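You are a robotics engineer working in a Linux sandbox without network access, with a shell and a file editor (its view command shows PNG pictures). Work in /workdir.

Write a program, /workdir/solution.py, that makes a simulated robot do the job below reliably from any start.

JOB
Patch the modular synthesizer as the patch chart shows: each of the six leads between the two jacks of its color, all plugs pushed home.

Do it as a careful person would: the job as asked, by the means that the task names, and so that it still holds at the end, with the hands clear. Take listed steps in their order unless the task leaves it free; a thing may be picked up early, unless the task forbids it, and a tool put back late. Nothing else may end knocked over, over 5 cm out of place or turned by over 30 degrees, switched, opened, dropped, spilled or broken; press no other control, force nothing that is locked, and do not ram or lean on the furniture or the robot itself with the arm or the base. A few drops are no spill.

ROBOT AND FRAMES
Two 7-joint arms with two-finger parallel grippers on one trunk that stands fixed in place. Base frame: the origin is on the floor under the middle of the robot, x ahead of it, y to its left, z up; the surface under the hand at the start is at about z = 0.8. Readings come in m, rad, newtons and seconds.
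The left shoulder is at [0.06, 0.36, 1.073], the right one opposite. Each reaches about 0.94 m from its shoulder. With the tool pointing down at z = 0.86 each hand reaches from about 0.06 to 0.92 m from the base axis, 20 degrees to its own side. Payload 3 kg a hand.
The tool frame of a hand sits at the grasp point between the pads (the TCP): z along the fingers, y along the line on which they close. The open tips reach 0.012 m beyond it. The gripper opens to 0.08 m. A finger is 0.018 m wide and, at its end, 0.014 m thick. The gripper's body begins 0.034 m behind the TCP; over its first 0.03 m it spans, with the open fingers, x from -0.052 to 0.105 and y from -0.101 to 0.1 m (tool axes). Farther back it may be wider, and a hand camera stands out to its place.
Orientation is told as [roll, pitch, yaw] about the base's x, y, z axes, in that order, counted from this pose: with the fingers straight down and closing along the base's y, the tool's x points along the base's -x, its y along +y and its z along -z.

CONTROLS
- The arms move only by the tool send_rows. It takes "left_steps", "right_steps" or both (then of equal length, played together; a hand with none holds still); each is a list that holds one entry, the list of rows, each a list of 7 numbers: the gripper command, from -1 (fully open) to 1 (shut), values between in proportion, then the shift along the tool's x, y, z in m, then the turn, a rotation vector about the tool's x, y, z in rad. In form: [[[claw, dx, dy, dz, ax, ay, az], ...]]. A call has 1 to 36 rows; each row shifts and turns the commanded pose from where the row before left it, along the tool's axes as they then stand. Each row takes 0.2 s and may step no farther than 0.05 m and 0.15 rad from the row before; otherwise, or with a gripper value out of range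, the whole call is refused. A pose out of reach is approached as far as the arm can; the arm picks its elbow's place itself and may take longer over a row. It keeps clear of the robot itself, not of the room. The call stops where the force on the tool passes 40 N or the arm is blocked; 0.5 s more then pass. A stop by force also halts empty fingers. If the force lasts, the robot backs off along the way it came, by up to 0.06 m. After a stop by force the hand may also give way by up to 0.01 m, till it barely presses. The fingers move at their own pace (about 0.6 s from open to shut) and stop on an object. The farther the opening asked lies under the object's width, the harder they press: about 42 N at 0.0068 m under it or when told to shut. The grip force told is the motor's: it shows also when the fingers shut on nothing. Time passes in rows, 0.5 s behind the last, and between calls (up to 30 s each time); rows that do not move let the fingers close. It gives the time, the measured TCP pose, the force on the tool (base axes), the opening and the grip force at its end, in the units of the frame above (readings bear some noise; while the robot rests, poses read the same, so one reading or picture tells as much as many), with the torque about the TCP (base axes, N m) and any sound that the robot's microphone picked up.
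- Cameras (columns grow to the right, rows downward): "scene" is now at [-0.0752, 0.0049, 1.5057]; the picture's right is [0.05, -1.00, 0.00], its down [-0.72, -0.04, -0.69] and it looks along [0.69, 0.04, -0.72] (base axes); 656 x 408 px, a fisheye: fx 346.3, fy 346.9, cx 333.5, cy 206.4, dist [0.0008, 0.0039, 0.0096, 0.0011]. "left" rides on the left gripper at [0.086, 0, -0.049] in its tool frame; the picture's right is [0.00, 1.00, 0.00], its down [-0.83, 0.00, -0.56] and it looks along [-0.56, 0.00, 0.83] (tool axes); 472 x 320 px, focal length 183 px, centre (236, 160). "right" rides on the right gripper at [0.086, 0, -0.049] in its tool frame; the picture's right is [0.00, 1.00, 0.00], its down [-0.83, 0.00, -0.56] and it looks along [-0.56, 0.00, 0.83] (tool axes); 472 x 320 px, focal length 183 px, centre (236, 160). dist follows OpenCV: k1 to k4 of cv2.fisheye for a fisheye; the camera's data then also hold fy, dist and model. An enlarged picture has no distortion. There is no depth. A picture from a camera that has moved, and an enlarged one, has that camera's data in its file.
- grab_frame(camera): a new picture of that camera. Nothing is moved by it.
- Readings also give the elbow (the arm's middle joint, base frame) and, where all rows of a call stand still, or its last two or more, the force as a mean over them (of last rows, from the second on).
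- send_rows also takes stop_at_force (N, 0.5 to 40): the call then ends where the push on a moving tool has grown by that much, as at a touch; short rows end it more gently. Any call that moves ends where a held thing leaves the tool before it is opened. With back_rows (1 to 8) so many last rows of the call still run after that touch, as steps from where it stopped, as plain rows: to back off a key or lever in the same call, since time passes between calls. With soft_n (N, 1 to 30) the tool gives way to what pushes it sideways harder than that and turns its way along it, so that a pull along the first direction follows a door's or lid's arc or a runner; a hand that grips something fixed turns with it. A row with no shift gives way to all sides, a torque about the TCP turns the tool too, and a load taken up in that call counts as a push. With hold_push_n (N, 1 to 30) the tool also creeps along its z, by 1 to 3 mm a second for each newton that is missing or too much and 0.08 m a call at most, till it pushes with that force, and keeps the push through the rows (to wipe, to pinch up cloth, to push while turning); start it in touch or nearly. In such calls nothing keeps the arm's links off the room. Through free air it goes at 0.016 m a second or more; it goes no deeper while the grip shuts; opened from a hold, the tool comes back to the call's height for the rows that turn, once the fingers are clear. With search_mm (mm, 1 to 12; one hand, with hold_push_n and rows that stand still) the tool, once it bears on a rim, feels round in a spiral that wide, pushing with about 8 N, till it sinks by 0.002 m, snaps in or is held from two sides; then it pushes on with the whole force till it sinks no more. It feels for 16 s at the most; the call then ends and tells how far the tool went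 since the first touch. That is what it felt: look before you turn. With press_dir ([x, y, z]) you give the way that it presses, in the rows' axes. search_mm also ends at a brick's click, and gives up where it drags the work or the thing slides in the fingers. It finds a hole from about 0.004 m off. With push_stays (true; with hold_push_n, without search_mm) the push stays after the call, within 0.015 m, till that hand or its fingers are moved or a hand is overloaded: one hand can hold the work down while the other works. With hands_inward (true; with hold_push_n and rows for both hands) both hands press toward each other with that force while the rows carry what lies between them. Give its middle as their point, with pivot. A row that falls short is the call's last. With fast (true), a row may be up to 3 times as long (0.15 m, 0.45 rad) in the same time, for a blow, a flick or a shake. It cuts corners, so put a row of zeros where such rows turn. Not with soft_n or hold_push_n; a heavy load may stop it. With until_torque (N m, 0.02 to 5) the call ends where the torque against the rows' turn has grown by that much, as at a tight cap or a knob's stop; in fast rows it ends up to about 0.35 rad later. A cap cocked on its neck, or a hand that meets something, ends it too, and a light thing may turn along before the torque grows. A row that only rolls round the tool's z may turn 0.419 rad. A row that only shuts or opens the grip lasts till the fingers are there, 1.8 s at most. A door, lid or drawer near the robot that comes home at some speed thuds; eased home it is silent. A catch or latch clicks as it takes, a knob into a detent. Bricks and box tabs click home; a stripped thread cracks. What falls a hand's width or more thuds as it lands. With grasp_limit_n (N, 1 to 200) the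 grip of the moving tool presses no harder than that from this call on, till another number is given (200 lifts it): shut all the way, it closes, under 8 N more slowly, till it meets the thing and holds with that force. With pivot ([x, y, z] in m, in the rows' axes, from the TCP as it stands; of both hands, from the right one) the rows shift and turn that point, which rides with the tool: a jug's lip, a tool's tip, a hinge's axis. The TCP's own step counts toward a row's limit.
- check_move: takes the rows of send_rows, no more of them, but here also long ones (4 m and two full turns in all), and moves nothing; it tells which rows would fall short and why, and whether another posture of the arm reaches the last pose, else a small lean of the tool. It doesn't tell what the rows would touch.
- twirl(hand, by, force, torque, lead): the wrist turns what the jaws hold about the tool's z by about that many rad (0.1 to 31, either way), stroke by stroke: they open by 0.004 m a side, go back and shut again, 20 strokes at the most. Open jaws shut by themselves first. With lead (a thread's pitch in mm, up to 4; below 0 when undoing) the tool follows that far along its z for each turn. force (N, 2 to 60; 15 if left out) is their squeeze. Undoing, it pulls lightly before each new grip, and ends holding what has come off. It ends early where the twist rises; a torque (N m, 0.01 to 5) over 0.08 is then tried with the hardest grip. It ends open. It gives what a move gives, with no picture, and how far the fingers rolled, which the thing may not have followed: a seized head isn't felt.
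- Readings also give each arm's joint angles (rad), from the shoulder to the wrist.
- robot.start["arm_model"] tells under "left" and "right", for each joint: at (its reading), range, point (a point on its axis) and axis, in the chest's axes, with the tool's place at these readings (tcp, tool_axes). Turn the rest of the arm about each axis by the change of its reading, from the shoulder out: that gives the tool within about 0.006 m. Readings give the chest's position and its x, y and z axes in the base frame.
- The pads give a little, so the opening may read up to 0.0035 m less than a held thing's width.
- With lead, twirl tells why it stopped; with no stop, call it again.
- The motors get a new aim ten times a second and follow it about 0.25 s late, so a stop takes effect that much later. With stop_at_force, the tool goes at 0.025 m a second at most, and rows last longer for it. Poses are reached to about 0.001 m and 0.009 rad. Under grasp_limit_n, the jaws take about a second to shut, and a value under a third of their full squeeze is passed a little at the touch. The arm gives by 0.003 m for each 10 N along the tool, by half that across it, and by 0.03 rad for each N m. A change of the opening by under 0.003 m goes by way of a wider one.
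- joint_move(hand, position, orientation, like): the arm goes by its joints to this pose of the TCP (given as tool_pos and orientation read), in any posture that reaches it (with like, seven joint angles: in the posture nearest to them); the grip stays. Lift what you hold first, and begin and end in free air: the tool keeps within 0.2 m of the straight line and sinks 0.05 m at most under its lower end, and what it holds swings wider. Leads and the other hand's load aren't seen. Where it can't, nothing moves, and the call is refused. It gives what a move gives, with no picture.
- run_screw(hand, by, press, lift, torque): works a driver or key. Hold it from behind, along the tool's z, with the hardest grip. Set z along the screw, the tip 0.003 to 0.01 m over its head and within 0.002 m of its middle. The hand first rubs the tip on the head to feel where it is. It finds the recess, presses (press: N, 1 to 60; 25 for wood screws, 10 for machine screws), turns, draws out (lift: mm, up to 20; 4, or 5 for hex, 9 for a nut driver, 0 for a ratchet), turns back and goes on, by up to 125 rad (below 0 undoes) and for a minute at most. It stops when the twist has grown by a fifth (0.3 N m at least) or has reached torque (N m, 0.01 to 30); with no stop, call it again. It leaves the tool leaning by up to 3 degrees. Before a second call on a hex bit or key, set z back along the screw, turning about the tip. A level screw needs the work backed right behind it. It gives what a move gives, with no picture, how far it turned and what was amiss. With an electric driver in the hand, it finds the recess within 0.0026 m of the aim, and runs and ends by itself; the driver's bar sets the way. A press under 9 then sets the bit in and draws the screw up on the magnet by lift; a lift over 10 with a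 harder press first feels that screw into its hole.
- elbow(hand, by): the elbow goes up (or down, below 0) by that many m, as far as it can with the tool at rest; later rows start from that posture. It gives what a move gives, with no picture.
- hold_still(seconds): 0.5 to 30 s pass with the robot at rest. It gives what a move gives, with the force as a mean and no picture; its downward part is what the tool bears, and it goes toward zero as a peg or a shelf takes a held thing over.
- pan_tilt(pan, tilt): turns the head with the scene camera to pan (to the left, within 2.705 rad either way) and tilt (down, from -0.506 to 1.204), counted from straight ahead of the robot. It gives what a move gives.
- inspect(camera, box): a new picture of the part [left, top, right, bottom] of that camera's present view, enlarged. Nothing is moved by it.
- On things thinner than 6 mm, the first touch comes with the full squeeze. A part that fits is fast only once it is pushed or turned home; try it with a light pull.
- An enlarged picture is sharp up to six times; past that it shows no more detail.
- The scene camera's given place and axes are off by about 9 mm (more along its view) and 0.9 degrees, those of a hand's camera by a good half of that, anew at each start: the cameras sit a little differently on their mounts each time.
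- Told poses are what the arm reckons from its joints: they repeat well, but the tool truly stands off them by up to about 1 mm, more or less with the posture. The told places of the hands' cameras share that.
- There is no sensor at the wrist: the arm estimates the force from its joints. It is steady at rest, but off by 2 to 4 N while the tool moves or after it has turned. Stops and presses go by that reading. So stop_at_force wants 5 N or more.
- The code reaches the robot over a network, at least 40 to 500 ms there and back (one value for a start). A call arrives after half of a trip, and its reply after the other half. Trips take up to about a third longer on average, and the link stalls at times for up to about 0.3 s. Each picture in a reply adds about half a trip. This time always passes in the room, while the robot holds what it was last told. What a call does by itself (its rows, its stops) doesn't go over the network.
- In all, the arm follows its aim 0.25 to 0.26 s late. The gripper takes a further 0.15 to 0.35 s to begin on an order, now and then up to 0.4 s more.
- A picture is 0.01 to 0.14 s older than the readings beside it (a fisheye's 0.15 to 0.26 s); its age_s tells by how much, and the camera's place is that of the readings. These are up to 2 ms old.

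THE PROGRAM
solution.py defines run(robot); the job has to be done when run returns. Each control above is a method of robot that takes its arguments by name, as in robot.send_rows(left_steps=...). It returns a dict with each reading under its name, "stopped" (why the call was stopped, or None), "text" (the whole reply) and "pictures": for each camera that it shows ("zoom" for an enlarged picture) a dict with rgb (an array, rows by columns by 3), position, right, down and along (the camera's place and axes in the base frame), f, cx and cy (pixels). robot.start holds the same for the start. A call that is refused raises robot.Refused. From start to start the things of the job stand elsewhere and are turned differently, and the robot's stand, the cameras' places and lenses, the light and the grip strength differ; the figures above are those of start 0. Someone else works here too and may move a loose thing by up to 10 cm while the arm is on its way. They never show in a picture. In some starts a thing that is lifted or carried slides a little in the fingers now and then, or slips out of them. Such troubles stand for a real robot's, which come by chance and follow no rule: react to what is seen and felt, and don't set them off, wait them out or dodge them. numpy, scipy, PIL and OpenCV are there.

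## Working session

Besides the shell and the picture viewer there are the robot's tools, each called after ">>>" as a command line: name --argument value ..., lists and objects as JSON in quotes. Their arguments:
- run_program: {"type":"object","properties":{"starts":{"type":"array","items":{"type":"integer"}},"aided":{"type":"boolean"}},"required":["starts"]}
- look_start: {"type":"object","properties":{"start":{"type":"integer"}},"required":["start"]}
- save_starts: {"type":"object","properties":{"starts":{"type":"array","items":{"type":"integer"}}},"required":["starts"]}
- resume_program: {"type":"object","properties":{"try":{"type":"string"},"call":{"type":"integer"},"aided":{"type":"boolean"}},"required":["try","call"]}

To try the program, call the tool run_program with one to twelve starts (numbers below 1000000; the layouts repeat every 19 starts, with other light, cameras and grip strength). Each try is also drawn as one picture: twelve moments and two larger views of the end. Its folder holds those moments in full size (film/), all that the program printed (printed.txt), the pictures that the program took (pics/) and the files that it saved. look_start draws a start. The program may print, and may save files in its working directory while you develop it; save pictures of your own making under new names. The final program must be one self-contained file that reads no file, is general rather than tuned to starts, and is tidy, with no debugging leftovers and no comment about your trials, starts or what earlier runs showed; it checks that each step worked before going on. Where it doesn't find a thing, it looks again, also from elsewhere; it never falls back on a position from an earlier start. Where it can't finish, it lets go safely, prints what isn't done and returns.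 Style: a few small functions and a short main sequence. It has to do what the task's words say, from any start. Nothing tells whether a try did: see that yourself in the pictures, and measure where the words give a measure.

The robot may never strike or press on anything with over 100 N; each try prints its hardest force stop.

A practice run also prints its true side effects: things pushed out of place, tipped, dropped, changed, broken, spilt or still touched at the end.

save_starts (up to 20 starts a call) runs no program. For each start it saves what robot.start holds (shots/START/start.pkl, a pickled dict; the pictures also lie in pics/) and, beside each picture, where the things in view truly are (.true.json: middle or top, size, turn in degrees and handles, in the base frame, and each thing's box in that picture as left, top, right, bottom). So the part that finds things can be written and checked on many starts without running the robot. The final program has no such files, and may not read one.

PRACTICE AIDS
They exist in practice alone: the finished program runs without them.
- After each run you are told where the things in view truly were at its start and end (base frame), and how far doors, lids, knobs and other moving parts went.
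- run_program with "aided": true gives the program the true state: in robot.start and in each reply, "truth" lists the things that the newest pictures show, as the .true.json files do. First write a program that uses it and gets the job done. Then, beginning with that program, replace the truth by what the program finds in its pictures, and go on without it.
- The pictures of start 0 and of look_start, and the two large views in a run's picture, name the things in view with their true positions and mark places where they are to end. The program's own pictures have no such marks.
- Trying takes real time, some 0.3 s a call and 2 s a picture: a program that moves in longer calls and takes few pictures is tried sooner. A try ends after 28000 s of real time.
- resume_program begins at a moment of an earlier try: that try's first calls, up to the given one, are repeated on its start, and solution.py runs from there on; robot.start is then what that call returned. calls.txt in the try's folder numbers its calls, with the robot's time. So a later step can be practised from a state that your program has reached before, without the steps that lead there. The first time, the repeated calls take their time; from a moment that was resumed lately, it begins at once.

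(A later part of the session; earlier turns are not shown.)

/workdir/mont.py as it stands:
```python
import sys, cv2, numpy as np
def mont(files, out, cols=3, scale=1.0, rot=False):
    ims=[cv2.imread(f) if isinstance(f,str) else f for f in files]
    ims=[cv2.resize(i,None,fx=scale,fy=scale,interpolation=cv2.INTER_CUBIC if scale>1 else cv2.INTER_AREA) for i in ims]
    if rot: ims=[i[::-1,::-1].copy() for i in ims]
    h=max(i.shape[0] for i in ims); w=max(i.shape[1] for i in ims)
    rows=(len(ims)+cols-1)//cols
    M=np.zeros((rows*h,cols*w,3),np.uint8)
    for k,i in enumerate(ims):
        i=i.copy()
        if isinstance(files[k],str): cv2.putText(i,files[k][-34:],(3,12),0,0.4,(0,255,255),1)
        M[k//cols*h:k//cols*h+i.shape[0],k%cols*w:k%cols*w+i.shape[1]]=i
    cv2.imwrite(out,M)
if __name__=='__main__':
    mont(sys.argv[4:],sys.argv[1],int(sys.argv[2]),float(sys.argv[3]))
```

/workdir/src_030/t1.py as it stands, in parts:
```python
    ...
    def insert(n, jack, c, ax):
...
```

>>> run_program --starts '[1910,1911,1912,1913,1914,1915,1916,1917,1918]'

```text
start 1910: the program ran to its end; ended at 780 s after 523 calls; force stops 0; side effects: none; picture: runs/032_start1910/film.png
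truly, at the start (base frame, m): green patch lead middle [0.607, 0.146, 0.803]; green plug middle [0.609, 0.285, 0.806], turned 177.0 degrees; green plug middle [0.596, 0.007, 0.806], turned 177.0 degrees; orange patch lead middle [0.651, 0.117, 0.803]; orange plug middle [0.646, 0.257, 0.806], turned -180.0 degrees; orange plug middle [0.647, -0.022, 0.806], turned -180.0 degrees; red patch lead middle [0.682, 0.164, 0.803]; red plug middle [0.674, 0.303, 0.806], turned -179.0 degrees; red plug middle [0.68, 0.024, 0.806], turned -179.0 degrees; purple patch lead middle [0.715, 0.129, 0.803]; purple plug middle [0.71, 0.268, 0.806], turned -180.0 degrees; purple plug middle [0.71, -0.01, 0.806], turned 180.0 degrees; yellow patch lead middle [0.751, 0.125, 0.803]; yellow plug middle [0.749, 0.265, 0.806], turned 179.0 degrees; yellow plug middle [0.742, -0.014, 0.806], turned 179.0 degrees; blue patch lead middle [0.782, 0.113, 0.803]
truly, at the end (base frame, m): green patch lead middle [0.64, -0.257, 0.91]; green plug middle [0.639, -0.214, 0.851], turned 178.0 degrees; green plug middle [0.598, -0.25, 0.851], turned -177.0 degrees; orange patch lead middle [0.633, -0.367, 0.914]; orange plug middle [0.635, -0.325, 0.851], turned -180.0 degrees; orange plug middle [0.593, -0.361, 0.851], turned 177.0 degrees; red patch lead middle [0.62, -0.185, 0.927]; red plug middle [0.643, -0.141, 0.851], turned 139.0 degrees; red plug middle [0.599, -0.213, 0.851], turned -178.0 degrees; purple patch lead middle [0.642, -0.326, 0.913]; purple plug middle [0.596, -0.287, 0.851], turned -180.0 degrees; purple plug middle [0.633, -0.362, 0.851], turned 178.0 degrees; yellow patch lead middle [0.648, -0.163, 0.915]; yellow plug middle [0.602, -0.139, 0.851], turned -180.0 degrees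; yellow plug middle [0.641, -0.177, 0.851], turned 177.0 degrees; blue patch lead middle [0.619, -0.327, 0.923]

start 1911: the program ran to its end; ended at 813 s after 519 calls; force stops 0; side effects: none; picture: runs/032_start1911/film.png
truly, at the start (base frame, m): green patch lead middle [0.599, 0.003, 0.803]; green plug middle [0.597, 0.143, 0.806], turned 179.0 degrees; green plug middle [0.59, -0.136, 0.806], turned 179.0 degrees; orange patch lead middle [0.631, 0.012, 0.803]; orange plug middle [0.628, 0.151, 0.806], turned 179.0 degrees; orange plug middle [0.624, -0.128, 0.806], turned 179.0 degrees; red patch lead middle [0.665, 0.025, 0.803]; red plug middle [0.663, 0.164, 0.806], turned 179.0 degrees; red plug middle [0.657, -0.115, 0.806], turned 179.0 degrees; purple patch lead middle [0.707, -0.006, 0.803]; purple plug middle [0.703, 0.133, 0.806], turned 180.0 degrees; purple plug middle [0.702, -0.146, 0.806], turned 180.0 degrees; yellow patch lead middle [0.754, 0.044, 0.803]; yellow plug middle [0.753, 0.183, 0.806], turned 179.0 degrees; yellow plug middle [0.746, -0.096, 0.806], turned 179.0 degrees; blue patch lead middle [0.803, 0.065, 0.803]
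truly, at the end (base frame, m): green patch lead middle [0.641, -0.334, 0.91]; green plug middle [0.637, -0.291, 0.851], turned -179.0 degrees; green plug middle [0.597, -0.329, 0.851], turned -179.0 degrees; orange patch lead middle [0.643, -0.444, 0.911]; orange plug middle [0.639, -0.402, 0.851], turned -174.0 degrees; orange plug middle [0.6, -0.44, 0.851], turned -180.0 degrees; red patch lead middle [0.614, -0.264, 0.926]; red plug middle [0.635, -0.217, 0.851], turned 144.0 degrees; red plug middle [0.596, -0.292, 0.851], turned -175.0 degrees; purple patch lead middle [0.647, -0.401, 0.912]; purple plug middle [0.598, -0.366, 0.851], turned -173.0 degrees; purple plug middle [0.64, -0.439, 0.851], turned -179.0 degrees; yellow patch lead middle [0.641, -0.241, 0.917]; yellow plug middle [0.594, -0.218, 0.851], turned -177.0 degrees; yellow plug middle [0.636, -0.254, 0.851], turned -178.0 degrees; blue patch lead middle [0.624, -0.407, 0.922]

start 1912: the program ran to its end; ended at 799 s after 520 calls; force stops 0; side effects: none; picture: runs/032_start1912/film.png
truly, at the start (base frame, m): green patch lead middle [0.546, 0.153, 0.803]; green plug middle [0.546, 0.293, 0.806], turned 178.0 degrees; green plug middle [0.536, 0.014, 0.806], turned 178.0 degrees; orange patch lead middle [0.585, 0.12, 0.803]; orange plug middle [0.58, 0.26, 0.806], turned -180.0 degrees; orange plug middle [0.58, -0.019, 0.806], turned -180.0 degrees; red patch lead middle [0.622, 0.115, 0.803]; red plug middle [0.618, 0.254, 0.806], turned 179.0 degrees; red plug middle [0.615, -0.025, 0.806], turned 179.0 degrees; purple patch lead middle [0.666, 0.143, 0.803]; purple plug middle [0.663, 0.283, 0.806], turned 179.0 degrees; purple plug middle [0.658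, 0.004, 0.806], turned 179.0 degrees; yellow patch lead middle [0.7, 0.161, 0.803]; yellow plug middle [0.697, 0.3, 0.806], turned 179.0 degrees; yellow plug middle [0.694, 0.021, 0.806], turned 179.0 degrees; blue patch lead middle [0.743, 0.133, 0.803]
truly, at the end (base frame, m): green patch lead middle [0.598, -0.24, 0.913]; green plug middle [0.597, -0.199, 0.851], turned 180.0 degrees; green plug middle [0.557, -0.236, 0.851], turned -172.0 degrees; orange patch lead middle [0.6, -0.353, 0.911]; orange plug middle [0.598, -0.31, 0.851], turned 179.0 degrees; orange plug middle [0.558, -0.348, 0.851], turned -174.0 degrees; red patch lead middle [0.574, -0.171, 0.927]; red plug middle [0.596, -0.125, 0.851], turned 140.0 degrees; red plug middle [0.556, -0.2, 0.851], turned -170.0 degrees; purple patch lead middle [0.605, -0.309, 0.912]; purple plug middle [0.557, -0.273, 0.851], turned -179.0 degrees; purple plug middle [0.598, -0.347, 0.851], turned -171.0 degrees; yellow patch lead middle [0.6, -0.151, 0.919]; yellow plug middle [0.555, -0.126, 0.851], turned -177.0 degrees; yellow plug middle [0.596, -0.162, 0.851], turned -176.0 degrees; blue patch lead middle [0.581, -0.313, 0.923]

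start 1913: the program ran to its end; ended at 825 s after 524 calls; force stops 0; side effects: none; picture: runs/032_start1913/film.png
truly, at the start (base frame, m): green patch lead middle [0.537, 0.001, 0.803]; green plug middle [0.535, 0.14, 0.806], turned 179.0 degrees; green plug middle [0.529, -0.139, 0.806], turned 179.0 degrees; orange patch lead middle [0.575, 0.02, 0.803]; orange plug middle [0.575, 0.16, 0.806], turned 178.0 degrees; orange plug middle [0.565, -0.119, 0.806], turned 178.0 degrees; red patch lead middle [0.62, 0.05, 0.803]; red plug middle [0.622, 0.189, 0.806], turned 177.0 degrees; red plug middle [0.608, -0.089, 0.806], turned 177.0 degrees; purple patch lead middle [0.665, 0.044, 0.803]; purple plug middle [0.658, 0.184, 0.806], turned -180.0 degrees; purple plug middle [0.661, -0.095, 0.806], turned -180.0 degrees; yellow patch lead middle [0.698, 0.036, 0.803]; yellow plug middle [0.696, 0.175, 0.806], turned 179.0 degrees; yellow plug middle [0.69, -0.103, 0.806], turned 179.0 degrees; blue patch lead middle [0.739, 0.047, 0.803]
truly, at the end (base frame, m): green patch lead middle [0.602, -0.338, 0.911]; green plug middle [0.594, -0.297, 0.851], turned -170.0 degrees; green plug middle [0.559, -0.339, 0.851], turned -172.0 degrees; orange patch lead middle [0.614, -0.449, 0.912]; orange plug middle [0.607, -0.407, 0.851], turned -171.0 degrees; orange plug middle [0.572, -0.449, 0.851], turned -173.0 degrees; red patch lead middle [0.569, -0.272, 0.927]; red plug middle [0.585, -0.224, 0.851], turned 151.0 degrees; red plug middle [0.554, -0.302, 0.851], turned -173.0 degrees; purple patch lead middle [0.616, -0.404, 0.909]; purple plug middle [0.563, -0.375, 0.851], turned -167.0 degrees; purple plug middle [0.612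, -0.444, 0.851], turned -173.0 degrees; yellow patch lead middle [0.594, -0.246, 0.916]; yellow plug middle [0.545, -0.229, 0.851], turned -168.0 degrees; yellow plug middle [0.59, -0.261, 0.851], turned -174.0 degrees; blue patch lead middle [0.589, -0.412, 0.923]

start 1914: the program ran to its end; ended at 898 s after 520 calls; force stops 0; side effects: none; picture: runs/032_start1914/film.png
truly, at the start (base frame, m): green patch lead middle [0.64, 0.016, 0.803]; green plug middle [0.635, 0.155, 0.806], turned -180.0 degrees; green plug middle [0.635, -0.124, 0.806], turned -180.0 degrees; orange patch lead middle [0.686, 0.03, 0.803]; orange plug middle [0.668, 0.168, 0.806], turned -175.0 degrees; orange plug middle [0.693, -0.11, 0.806], turned -175.0 degrees; red patch lead middle [0.718, 0.043, 0.803]; red plug middle [0.7, 0.182, 0.806], turned -175.0 degrees; red plug middle [0.726, -0.096, 0.806], turned -175.0 degrees; purple patch lead middle [0.765, 0.041, 0.803]; purple plug middle [0.762, 0.18, 0.806], turned 179.0 degrees; purple plug middle [0.758, -0.099, 0.806], turned 179.0 degrees; yellow patch lead middle [0.798, 0.027, 0.803]; yellow plug middle [0.792, 0.166, 0.806], turned -179.0 degrees; yellow plug middle [0.795, -0.113, 0.806], turned -179.0 degrees; blue patch lead middle [0.846, 0.058, 0.803]
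truly, at the end (base frame, m): green patch lead middle [0.691, -0.319, 0.912]; green plug middle [0.69, -0.278, 0.851], turned 179.0 degrees; green plug middle [0.649, -0.314, 0.851], turned -178.0 degrees; orange patch lead middle [0.688, -0.431, 0.912]; orange plug middle [0.687, -0.389, 0.851], turned 180.0 degrees; orange plug middle [0.646, -0.425, 0.851], turned -178.0 degrees; red patch lead middle [0.669, -0.25, 0.926]; red plug middle [0.692, -0.204, 0.851], turned 137.0 degrees; red plug middle [0.65, -0.277, 0.851], turned -174.0 degrees; purple patch lead middle [0.696, -0.387, 0.91]; purple plug middle [0.648, -0.351, 0.851], turned 178.0 degrees; purple plug middle [0.686, -0.426, 0.851], turned -173.0 degrees; yellow patch lead middle [0.696, -0.231, 0.918]; yellow plug middle [0.652, -0.203, 0.851], turned 178.0 degrees; yellow plug middle [0.691, -0.241, 0.851], turned -180.0 degrees; blue patch lead middle [0.671, -0.395, 0.92]

start 1915: the program ran to its end; ended at 775 s after 521 calls; force stops 0; side effects: none; picture: runs/032_start1915/film.png
truly, at the start (base frame, m): green patch lead middle [0.546, 0.117, 0.803]; green plug middle [0.553, 0.256, 0.806], turned 175.0 degrees; green plug middle [0.528, -0.022, 0.806], turned 175.0 degrees; orange patch lead middle [0.593, 0.113, 0.803]; orange plug middle [0.584, 0.252, 0.806], turned -178.0 degrees; orange plug middle [0.592, -0.027, 0.806], turned -178.0 degrees; red patch lead middle [0.631, 0.08, 0.803]; red plug middle [0.63, 0.22, 0.806], turned 178.0 degrees; red plug middle [0.622, -0.059, 0.806], turned 178.0 degrees; purple patch lead middle [0.671, 0.07, 0.803]; purple plug middle [0.664, 0.21, 0.806], turned -179.0 degrees; purple plug middle [0.668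, -0.069, 0.806], turned -179.0 degrees; yellow patch lead middle [0.701, 0.085, 0.803]; yellow plug middle [0.696, 0.224, 0.806], turned 180.0 degrees; yellow plug middle [0.696, -0.055, 0.806], turned 180.0 degrees; blue patch lead middle [0.763, 0.106, 0.803]
truly, at the end (base frame, m): green patch lead middle [0.6, -0.27, 0.908]; green plug middle [0.599, -0.227, 0.851], turned 177.0 degrees; green plug middle [0.557, -0.261, 0.851], turned -179.0 degrees; orange patch lead middle [0.592, -0.381, 0.91]; orange plug middle [0.592, -0.338, 0.851], turned 180.0 degrees; orange plug middle [0.55, -0.372, 0.851], turned 177.0 degrees; red patch lead middle [0.579, -0.197, 0.927]; red plug middle [0.604, -0.153, 0.851], turned 139.0 degrees; red plug middle [0.559, -0.225, 0.851], turned -180.0 degrees; purple patch lead middle [0.599, -0.338, 0.912]; purple plug middle [0.554, -0.298, 0.851], turned -176.0 degrees; purple plug middle [0.59, -0.375, 0.851], turned 178.0 degrees; yellow patch lead middle [0.608, -0.177, 0.915]; yellow plug middle [0.563, -0.151, 0.851], turned 179.0 degrees; yellow plug middle [0.601, -0.19, 0.851], turned 178.0 degrees; blue patch lead middle [0.576, -0.339, 0.923]

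start 1916: the program ran to its end; ended at 807 s after 518 calls; force stops 0; side effects: none; picture: runs/032_start1916/film.png
truly, at the start (base frame, m): green patch lead middle [0.658, 0.064, 0.803]; green plug middle [0.653, 0.204, 0.806], turned 180.0 degrees; green plug middle [0.653, -0.075, 0.806], turned 180.0 degrees; orange patch lead middle [0.693, 0.054, 0.803]; orange plug middle [0.691, 0.194, 0.806], turned 179.0 degrees; orange plug middle [0.685, -0.085, 0.806], turned 179.0 degrees; red patch lead middle [0.729, 0.029, 0.803]; red plug middle [0.726, 0.168, 0.806], turned 179.0 degrees; red plug middle [0.722, -0.111, 0.806], turned 179.0 degrees; purple patch lead middle [0.761, 0.057, 0.803]; purple plug middle [0.758, 0.197, 0.806], turned 179.0 degrees; purple plug middle [0.754, -0.082, 0.806], turned 179.0 degrees; yellow patch lead middle [0.792, -0.013, 0.803]; yellow plug middle [0.788, 0.126, 0.806], turned 180.0 degrees; yellow plug middle [0.786, -0.153, 0.806], turned 179.0 degrees; blue patch lead middle [0.836, 0.046, 0.803]
truly, at the end (base frame, m): green patch lead middle [0.703, -0.348, 0.91]; green plug middle [0.705, -0.305, 0.851], turned 174.0 degrees; green plug middle [0.661, -0.338, 0.851], turned 178.0 degrees; orange patch lead middle [0.69, -0.46, 0.907]; orange plug middle [0.693, -0.415, 0.851], turned 174.0 degrees; orange plug middle [0.649, -0.448, 0.851], turned 179.0 degrees; red patch lead middle [0.686, -0.275, 0.927]; red plug middle [0.713, -0.232, 0.851], turned 134.0 degrees; red plug middle [0.665, -0.301, 0.851], turned -178.0 degrees; purple patch lead middle [0.702, -0.414, 0.908]; purple plug middle [0.657, -0.374, 0.851], turned 175.0 degrees; purple plug middle [0.689, -0.452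, 0.851], turned 178.0 degrees; yellow patch lead middle [0.717, -0.252, 0.914]; yellow plug middle [0.673, -0.227, 0.851], turned 174.0 degrees; yellow plug middle [0.709, -0.269, 0.851], turned -179.0 degrees; blue patch lead middle [0.677, -0.42, 0.921]

start 1917: the program ran to its end; ended at 912 s after 516 calls; force stops 0; side effects: none; picture: runs/032_start1917/film.png
truly, at the start (base frame, m): green patch lead middle [0.653, 0.015, 0.803]; green plug middle [0.649, 0.155, 0.806], turned 180.0 degrees; green plug middle [0.647, -0.124, 0.806], turned 180.0 degrees; orange patch lead middle [0.69, -0.049, 0.803]; orange plug middle [0.68, 0.09, 0.806], turned -178.0 degrees; orange plug middle [0.689, -0.189, 0.806], turned -178.0 degrees; red patch lead middle [0.725, -0.03, 0.803]; red plug middle [0.715, 0.109, 0.806], turned -178.0 degrees; red plug middle [0.726, -0.169, 0.806], turned -178.0 degrees; purple patch lead middle [0.765, -0.012, 0.803]; purple plug middle [0.763, 0.128, 0.806], turned 179.0 degrees; purple plug middle [0.756, -0.151, 0.806], turned 179.0 degrees; yellow patch lead middle [0.801, -0.015, 0.803]; yellow plug middle [0.796, 0.124, 0.806], turned -180.0 degrees; yellow plug middle [0.796, -0.154, 0.806], turned 180.0 degrees; blue patch lead middle [0.837, -0.021, 0.803]
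truly, at the end (base frame, m): green patch lead middle [0.696, -0.398, 0.913]; green plug middle [0.696, -0.357, 0.851], turned 177.0 degrees; green plug middle [0.654, -0.392, 0.851], turned -176.0 degrees; orange patch lead middle [0.691, -0.509, 0.915]; orange plug middle [0.692, -0.467, 0.851], turned 178.0 degrees; orange plug middle [0.65, -0.503, 0.851], turned -179.0 degrees; red patch lead middle [0.674, -0.329, 0.926]; red plug middle [0.698, -0.283, 0.851], turned 136.0 degrees; red plug middle [0.656, -0.355, 0.851], turned -174.0 degrees; purple patch lead middle [0.698, -0.469, 0.913]; purple plug middle [0.653, -0.429, 0.851], turned 179.0 degrees; purple plug middle [0.69, -0.505, 0.851], turned -175.0 degrees; yellow patch lead middle [0.703, -0.308, 0.917]; yellow plug middle [0.658, -0.281, 0.851], turned 177.0 degrees; yellow plug middle [0.697, -0.32, 0.851], turned -173.0 degrees; blue patch lead middle [0.676, -0.472, 0.921]

start 1918: the program ran to its end; ended at 965 s after 522 calls; force stops 0; side effects: none; picture: runs/032_start1918/film.png
truly, at the start (base frame, m): green patch lead middle [0.596, 0.128, 0.803]; green plug middle [0.579, 0.267, 0.806], turned -175.0 degrees; green plug middle [0.602, -0.012, 0.806], turned -175.0 degrees; orange patch lead middle [0.647, 0.158, 0.803]; orange plug middle [0.644, 0.298, 0.806], turned 179.0 degrees; orange plug middle [0.64, 0.019, 0.806], turned 179.0 degrees; red patch lead middle [0.681, 0.136, 0.803]; red plug middle [0.677, 0.276, 0.806], turned 179.0 degrees; red plug middle [0.674, -0.003, 0.806], turned 179.0 degrees; purple patch lead middle [0.714, 0.124, 0.803]; purple plug middle [0.715, 0.264, 0.806], turned 177.0 degrees; purple plug middle [0.702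, -0.015, 0.806], turned 177.0 degrees; yellow patch lead middle [0.818, 0.15, 0.803]; yellow plug middle [0.814, 0.29, 0.806], turned 180.0 degrees; yellow plug middle [0.813, 0.011, 0.806], turned 180.0 degrees; blue patch lead middle [0.782, 0.134, 0.803]
truly, at the end (base frame, m): green patch lead middle [0.661, -0.238, 0.912]; green plug middle [0.657, -0.197, 0.851], turned -180.0 degrees; green plug middle [0.618, -0.234, 0.851], turned -175.0 degrees; orange patch lead middle [0.661, -0.351, 0.909]; orange plug middle [0.658, -0.308, 0.851], turned -179.0 degrees; orange plug middle [0.618, -0.345, 0.851], turned -176.0 degrees; red patch lead middle [0.635, -0.17, 0.926]; red plug middle [0.657, -0.123, 0.851], turned 143.0 degrees; red plug middle [0.617, -0.197, 0.851], turned -176.0 degrees; purple patch lead middle [0.666, -0.306, 0.911]; purple plug middle [0.618, -0.271, 0.851], turned -178.0 degrees; purple plug middle [0.658, -0.345, 0.851], turned -175.0 degrees; yellow patch lead middle [0.663, -0.149, 0.917]; yellow plug middle [0.617, -0.123, 0.851], turned -175.0 degrees; yellow plug middle [0.657, -0.16, 0.851], turned -177.0 degrees; blue patch lead middle [0.645, -0.314, 0.92]
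```

```bash
cd /workdir && python - <<'E'
import glob,cv2,sys
sys.path.insert(0,'/workdir')
from mont import mont
def zs(d): return sorted(glob.glob(d+'/pics/*zoom.png'), key=lambda f:int(f.split('/')[-1].split('_')[0]))
ims=[]
for d in sorted(glob.glob('/workdir/runs/03[12]_*')):
    im=cv2.imread(zs(d)[-1])[::-1,::-1].copy(); cv2.putText(im,d[-4:],(3,20),0,0.7,(0,255,255),2); ims.append(im[:250])
mont(ims,'/workdir/my/a.png',4,1.0)
ims=[]
for s,ns in ((1900,(143,144,145,147,148,149)),(1904,(91,92,93,94,97,98))):
    z=zs(f'/workdir/runs/031_start{s}')
    for n in ns:
        im=cv2.imread(z[n])[::-1,::-1].copy(); cv2.putText(im,'%d z%d'%(s,n),(3,20),0,0.7,(0,255,255),2); ims.append(im)
mont(ims,'/workdir/my/b.png',3,0.9)
E
md5sum solution.py runs/032_start1918/solution.py; cat runs/03[12]_*/printed.txt
```

```text
c843af2114a21869b6f79ba93d358009  solution.py
c843af2114a21869b6f79ba93d358009  runs/032_start1918/solution.py
Setback: the pin did not find the jack.
```

View /workdir/my/a.png

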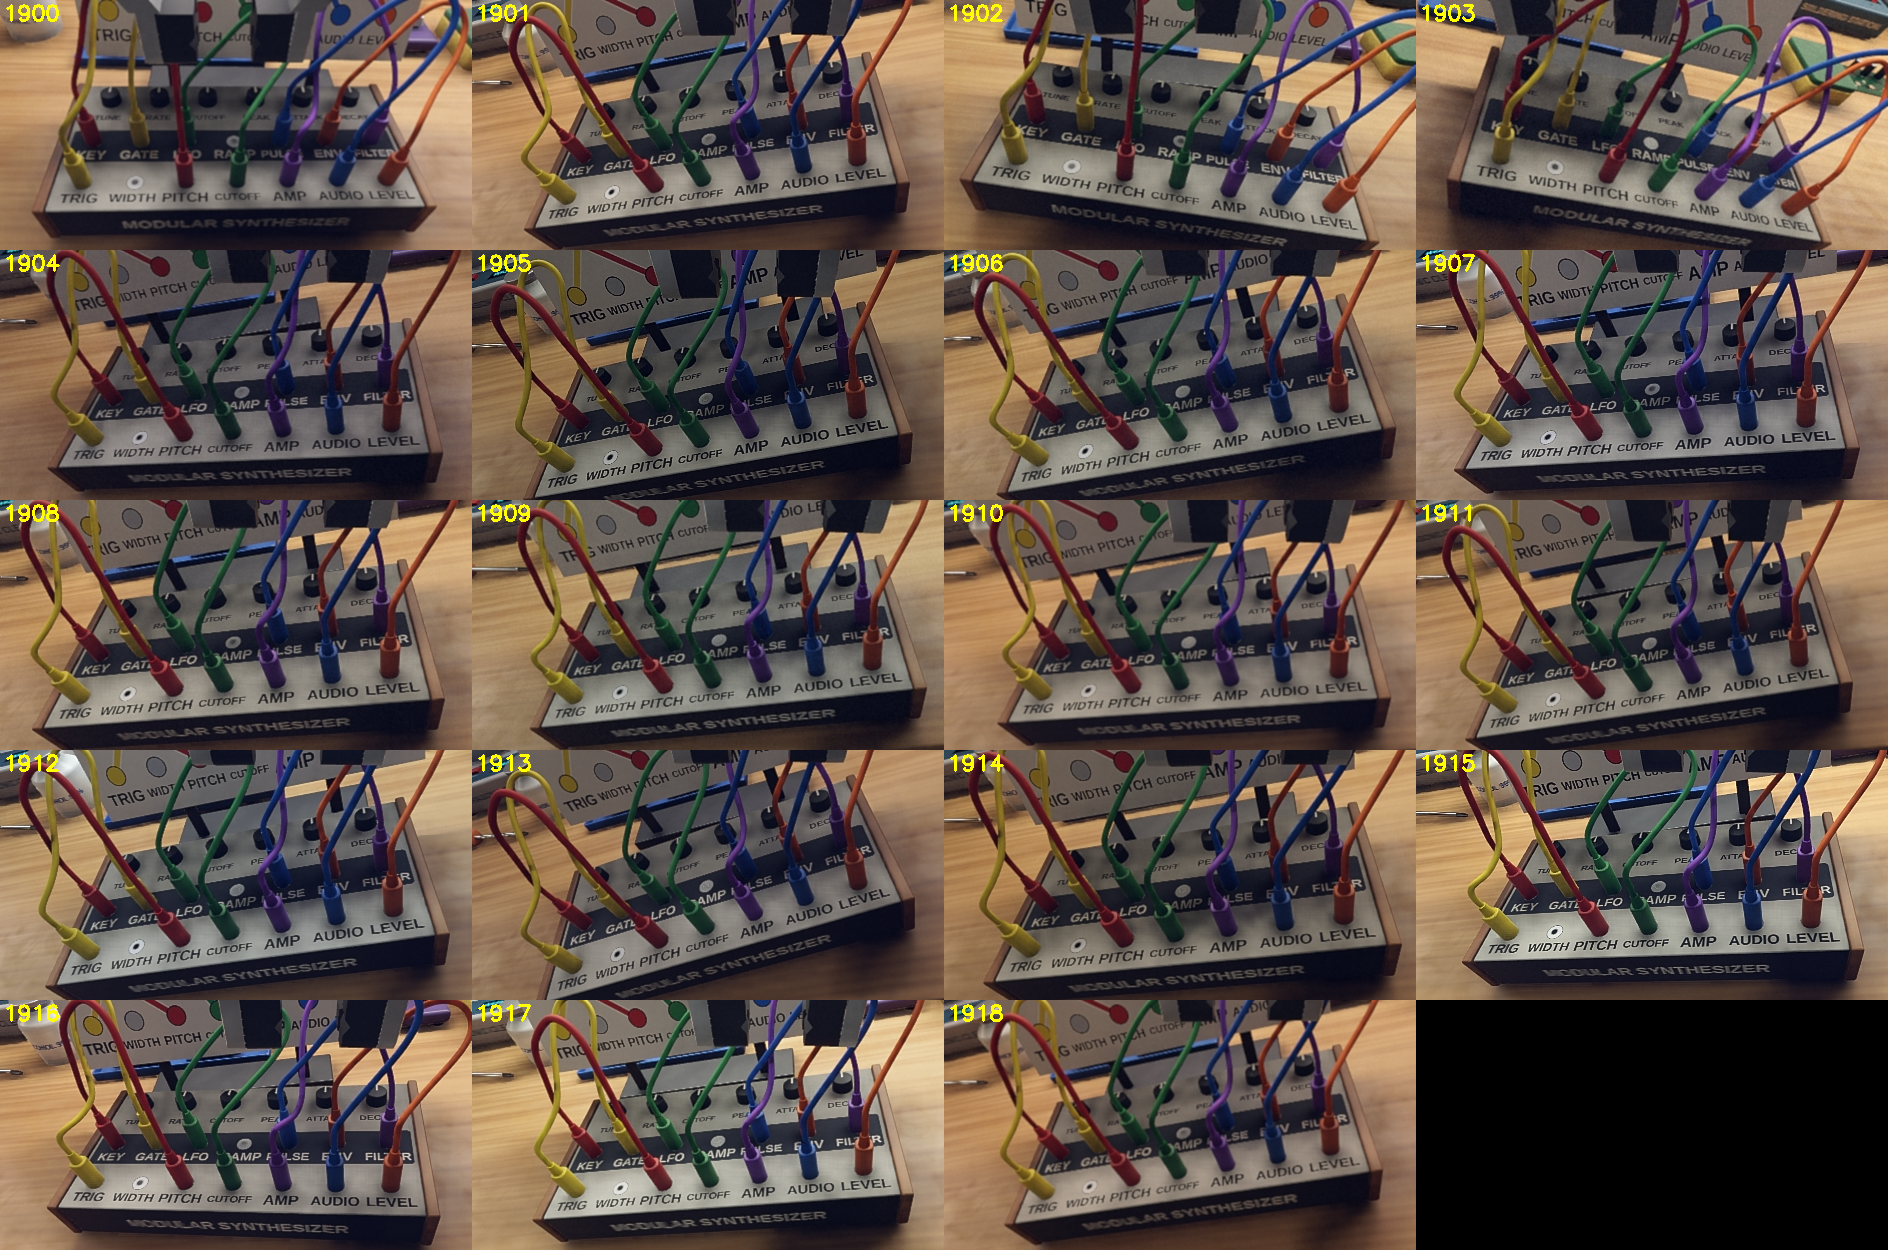

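View /workdir/my/b.png

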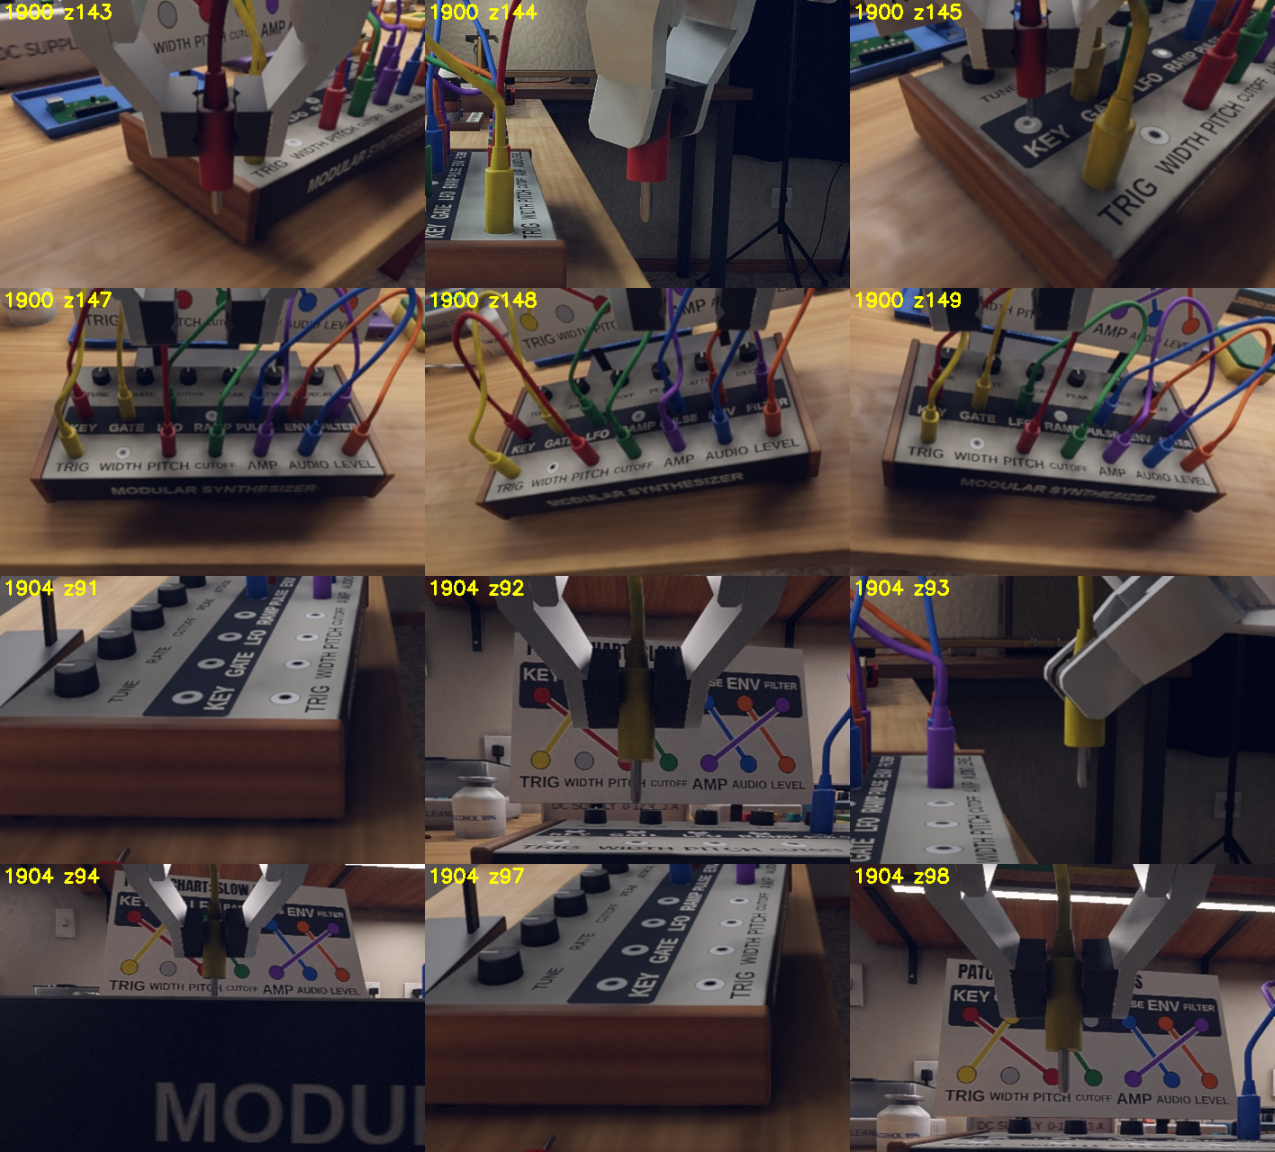

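```bash
cd /workdir && md5sum solution.py final_030.py && wc -l solution.py && python -m py_compile solution.py && echo compiled && grep -nE "open\(|pickle|np\.load|imread|imwrite|\.save\(|truth" solution.py; grep -nE "^(import|from) " solution.py; tail -n 45 solution.py
```

```text
c843af2114a21869b6f79ba93d358009  solution.py
c843af2114a21869b6f79ba93d358009  final_030.py
974 solution.py
compiled
6:import contextlib
7:import functools
8:import itertools
10:import cv2
11:import numpy as np
12:from scipy.optimize import least_squares
13:from scipy.spatial.transform import Rotation
def patch(rig, color):
    """Plugs in both ends of the lead, going on after up to three setbacks."""
    setbacks = 0
    for _ in range(12):
        if not attempt(advance, rig, color):
            setbacks += 1
            regroup(rig, color)
        if color not in unpatched(rig) or setbacks > 3:
            break


def let_go(rig, color):
    """Empties both hands. A lead that no jack holds is first laid back on the table."""
    holders = [arm for arm in (rig.left, rig.right) if arm.holding]
    if holders and not rig.plugged.keys() & rig.chart[color]:
        attempt(lay_down, rig)
    for arm in holders:
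        arm.grip(0.02)
    step_back(rig)


def attempt(step, *arguments):
    """Tells whether the step worked."""
    try:
        step(*arguments)
    except Setback as setback:
        print(f"Setback: {setback}.")
        return False
    return True


def run(robot):
    rig, tried = Rig(robot), []
    surveyed = any(attempt(survey, rig) for _ in range(3))
    while surveyed and any(attempt(check_plugs, rig) for _ in range(2)):
        colors = [color for color in unpatched(rig) if tried.count(color) < 3]
        if not colors:
            break
        tried.append(colors[0])
        attempt(patch, rig, colors[0])
        let_go(rig, colors[0])
    rig.park()
    undone = unpatched(rig) if surveyed else list(COLORS)
    if undone:
        print("Not done: these leads are not patched:", ", ".join(undone))
```

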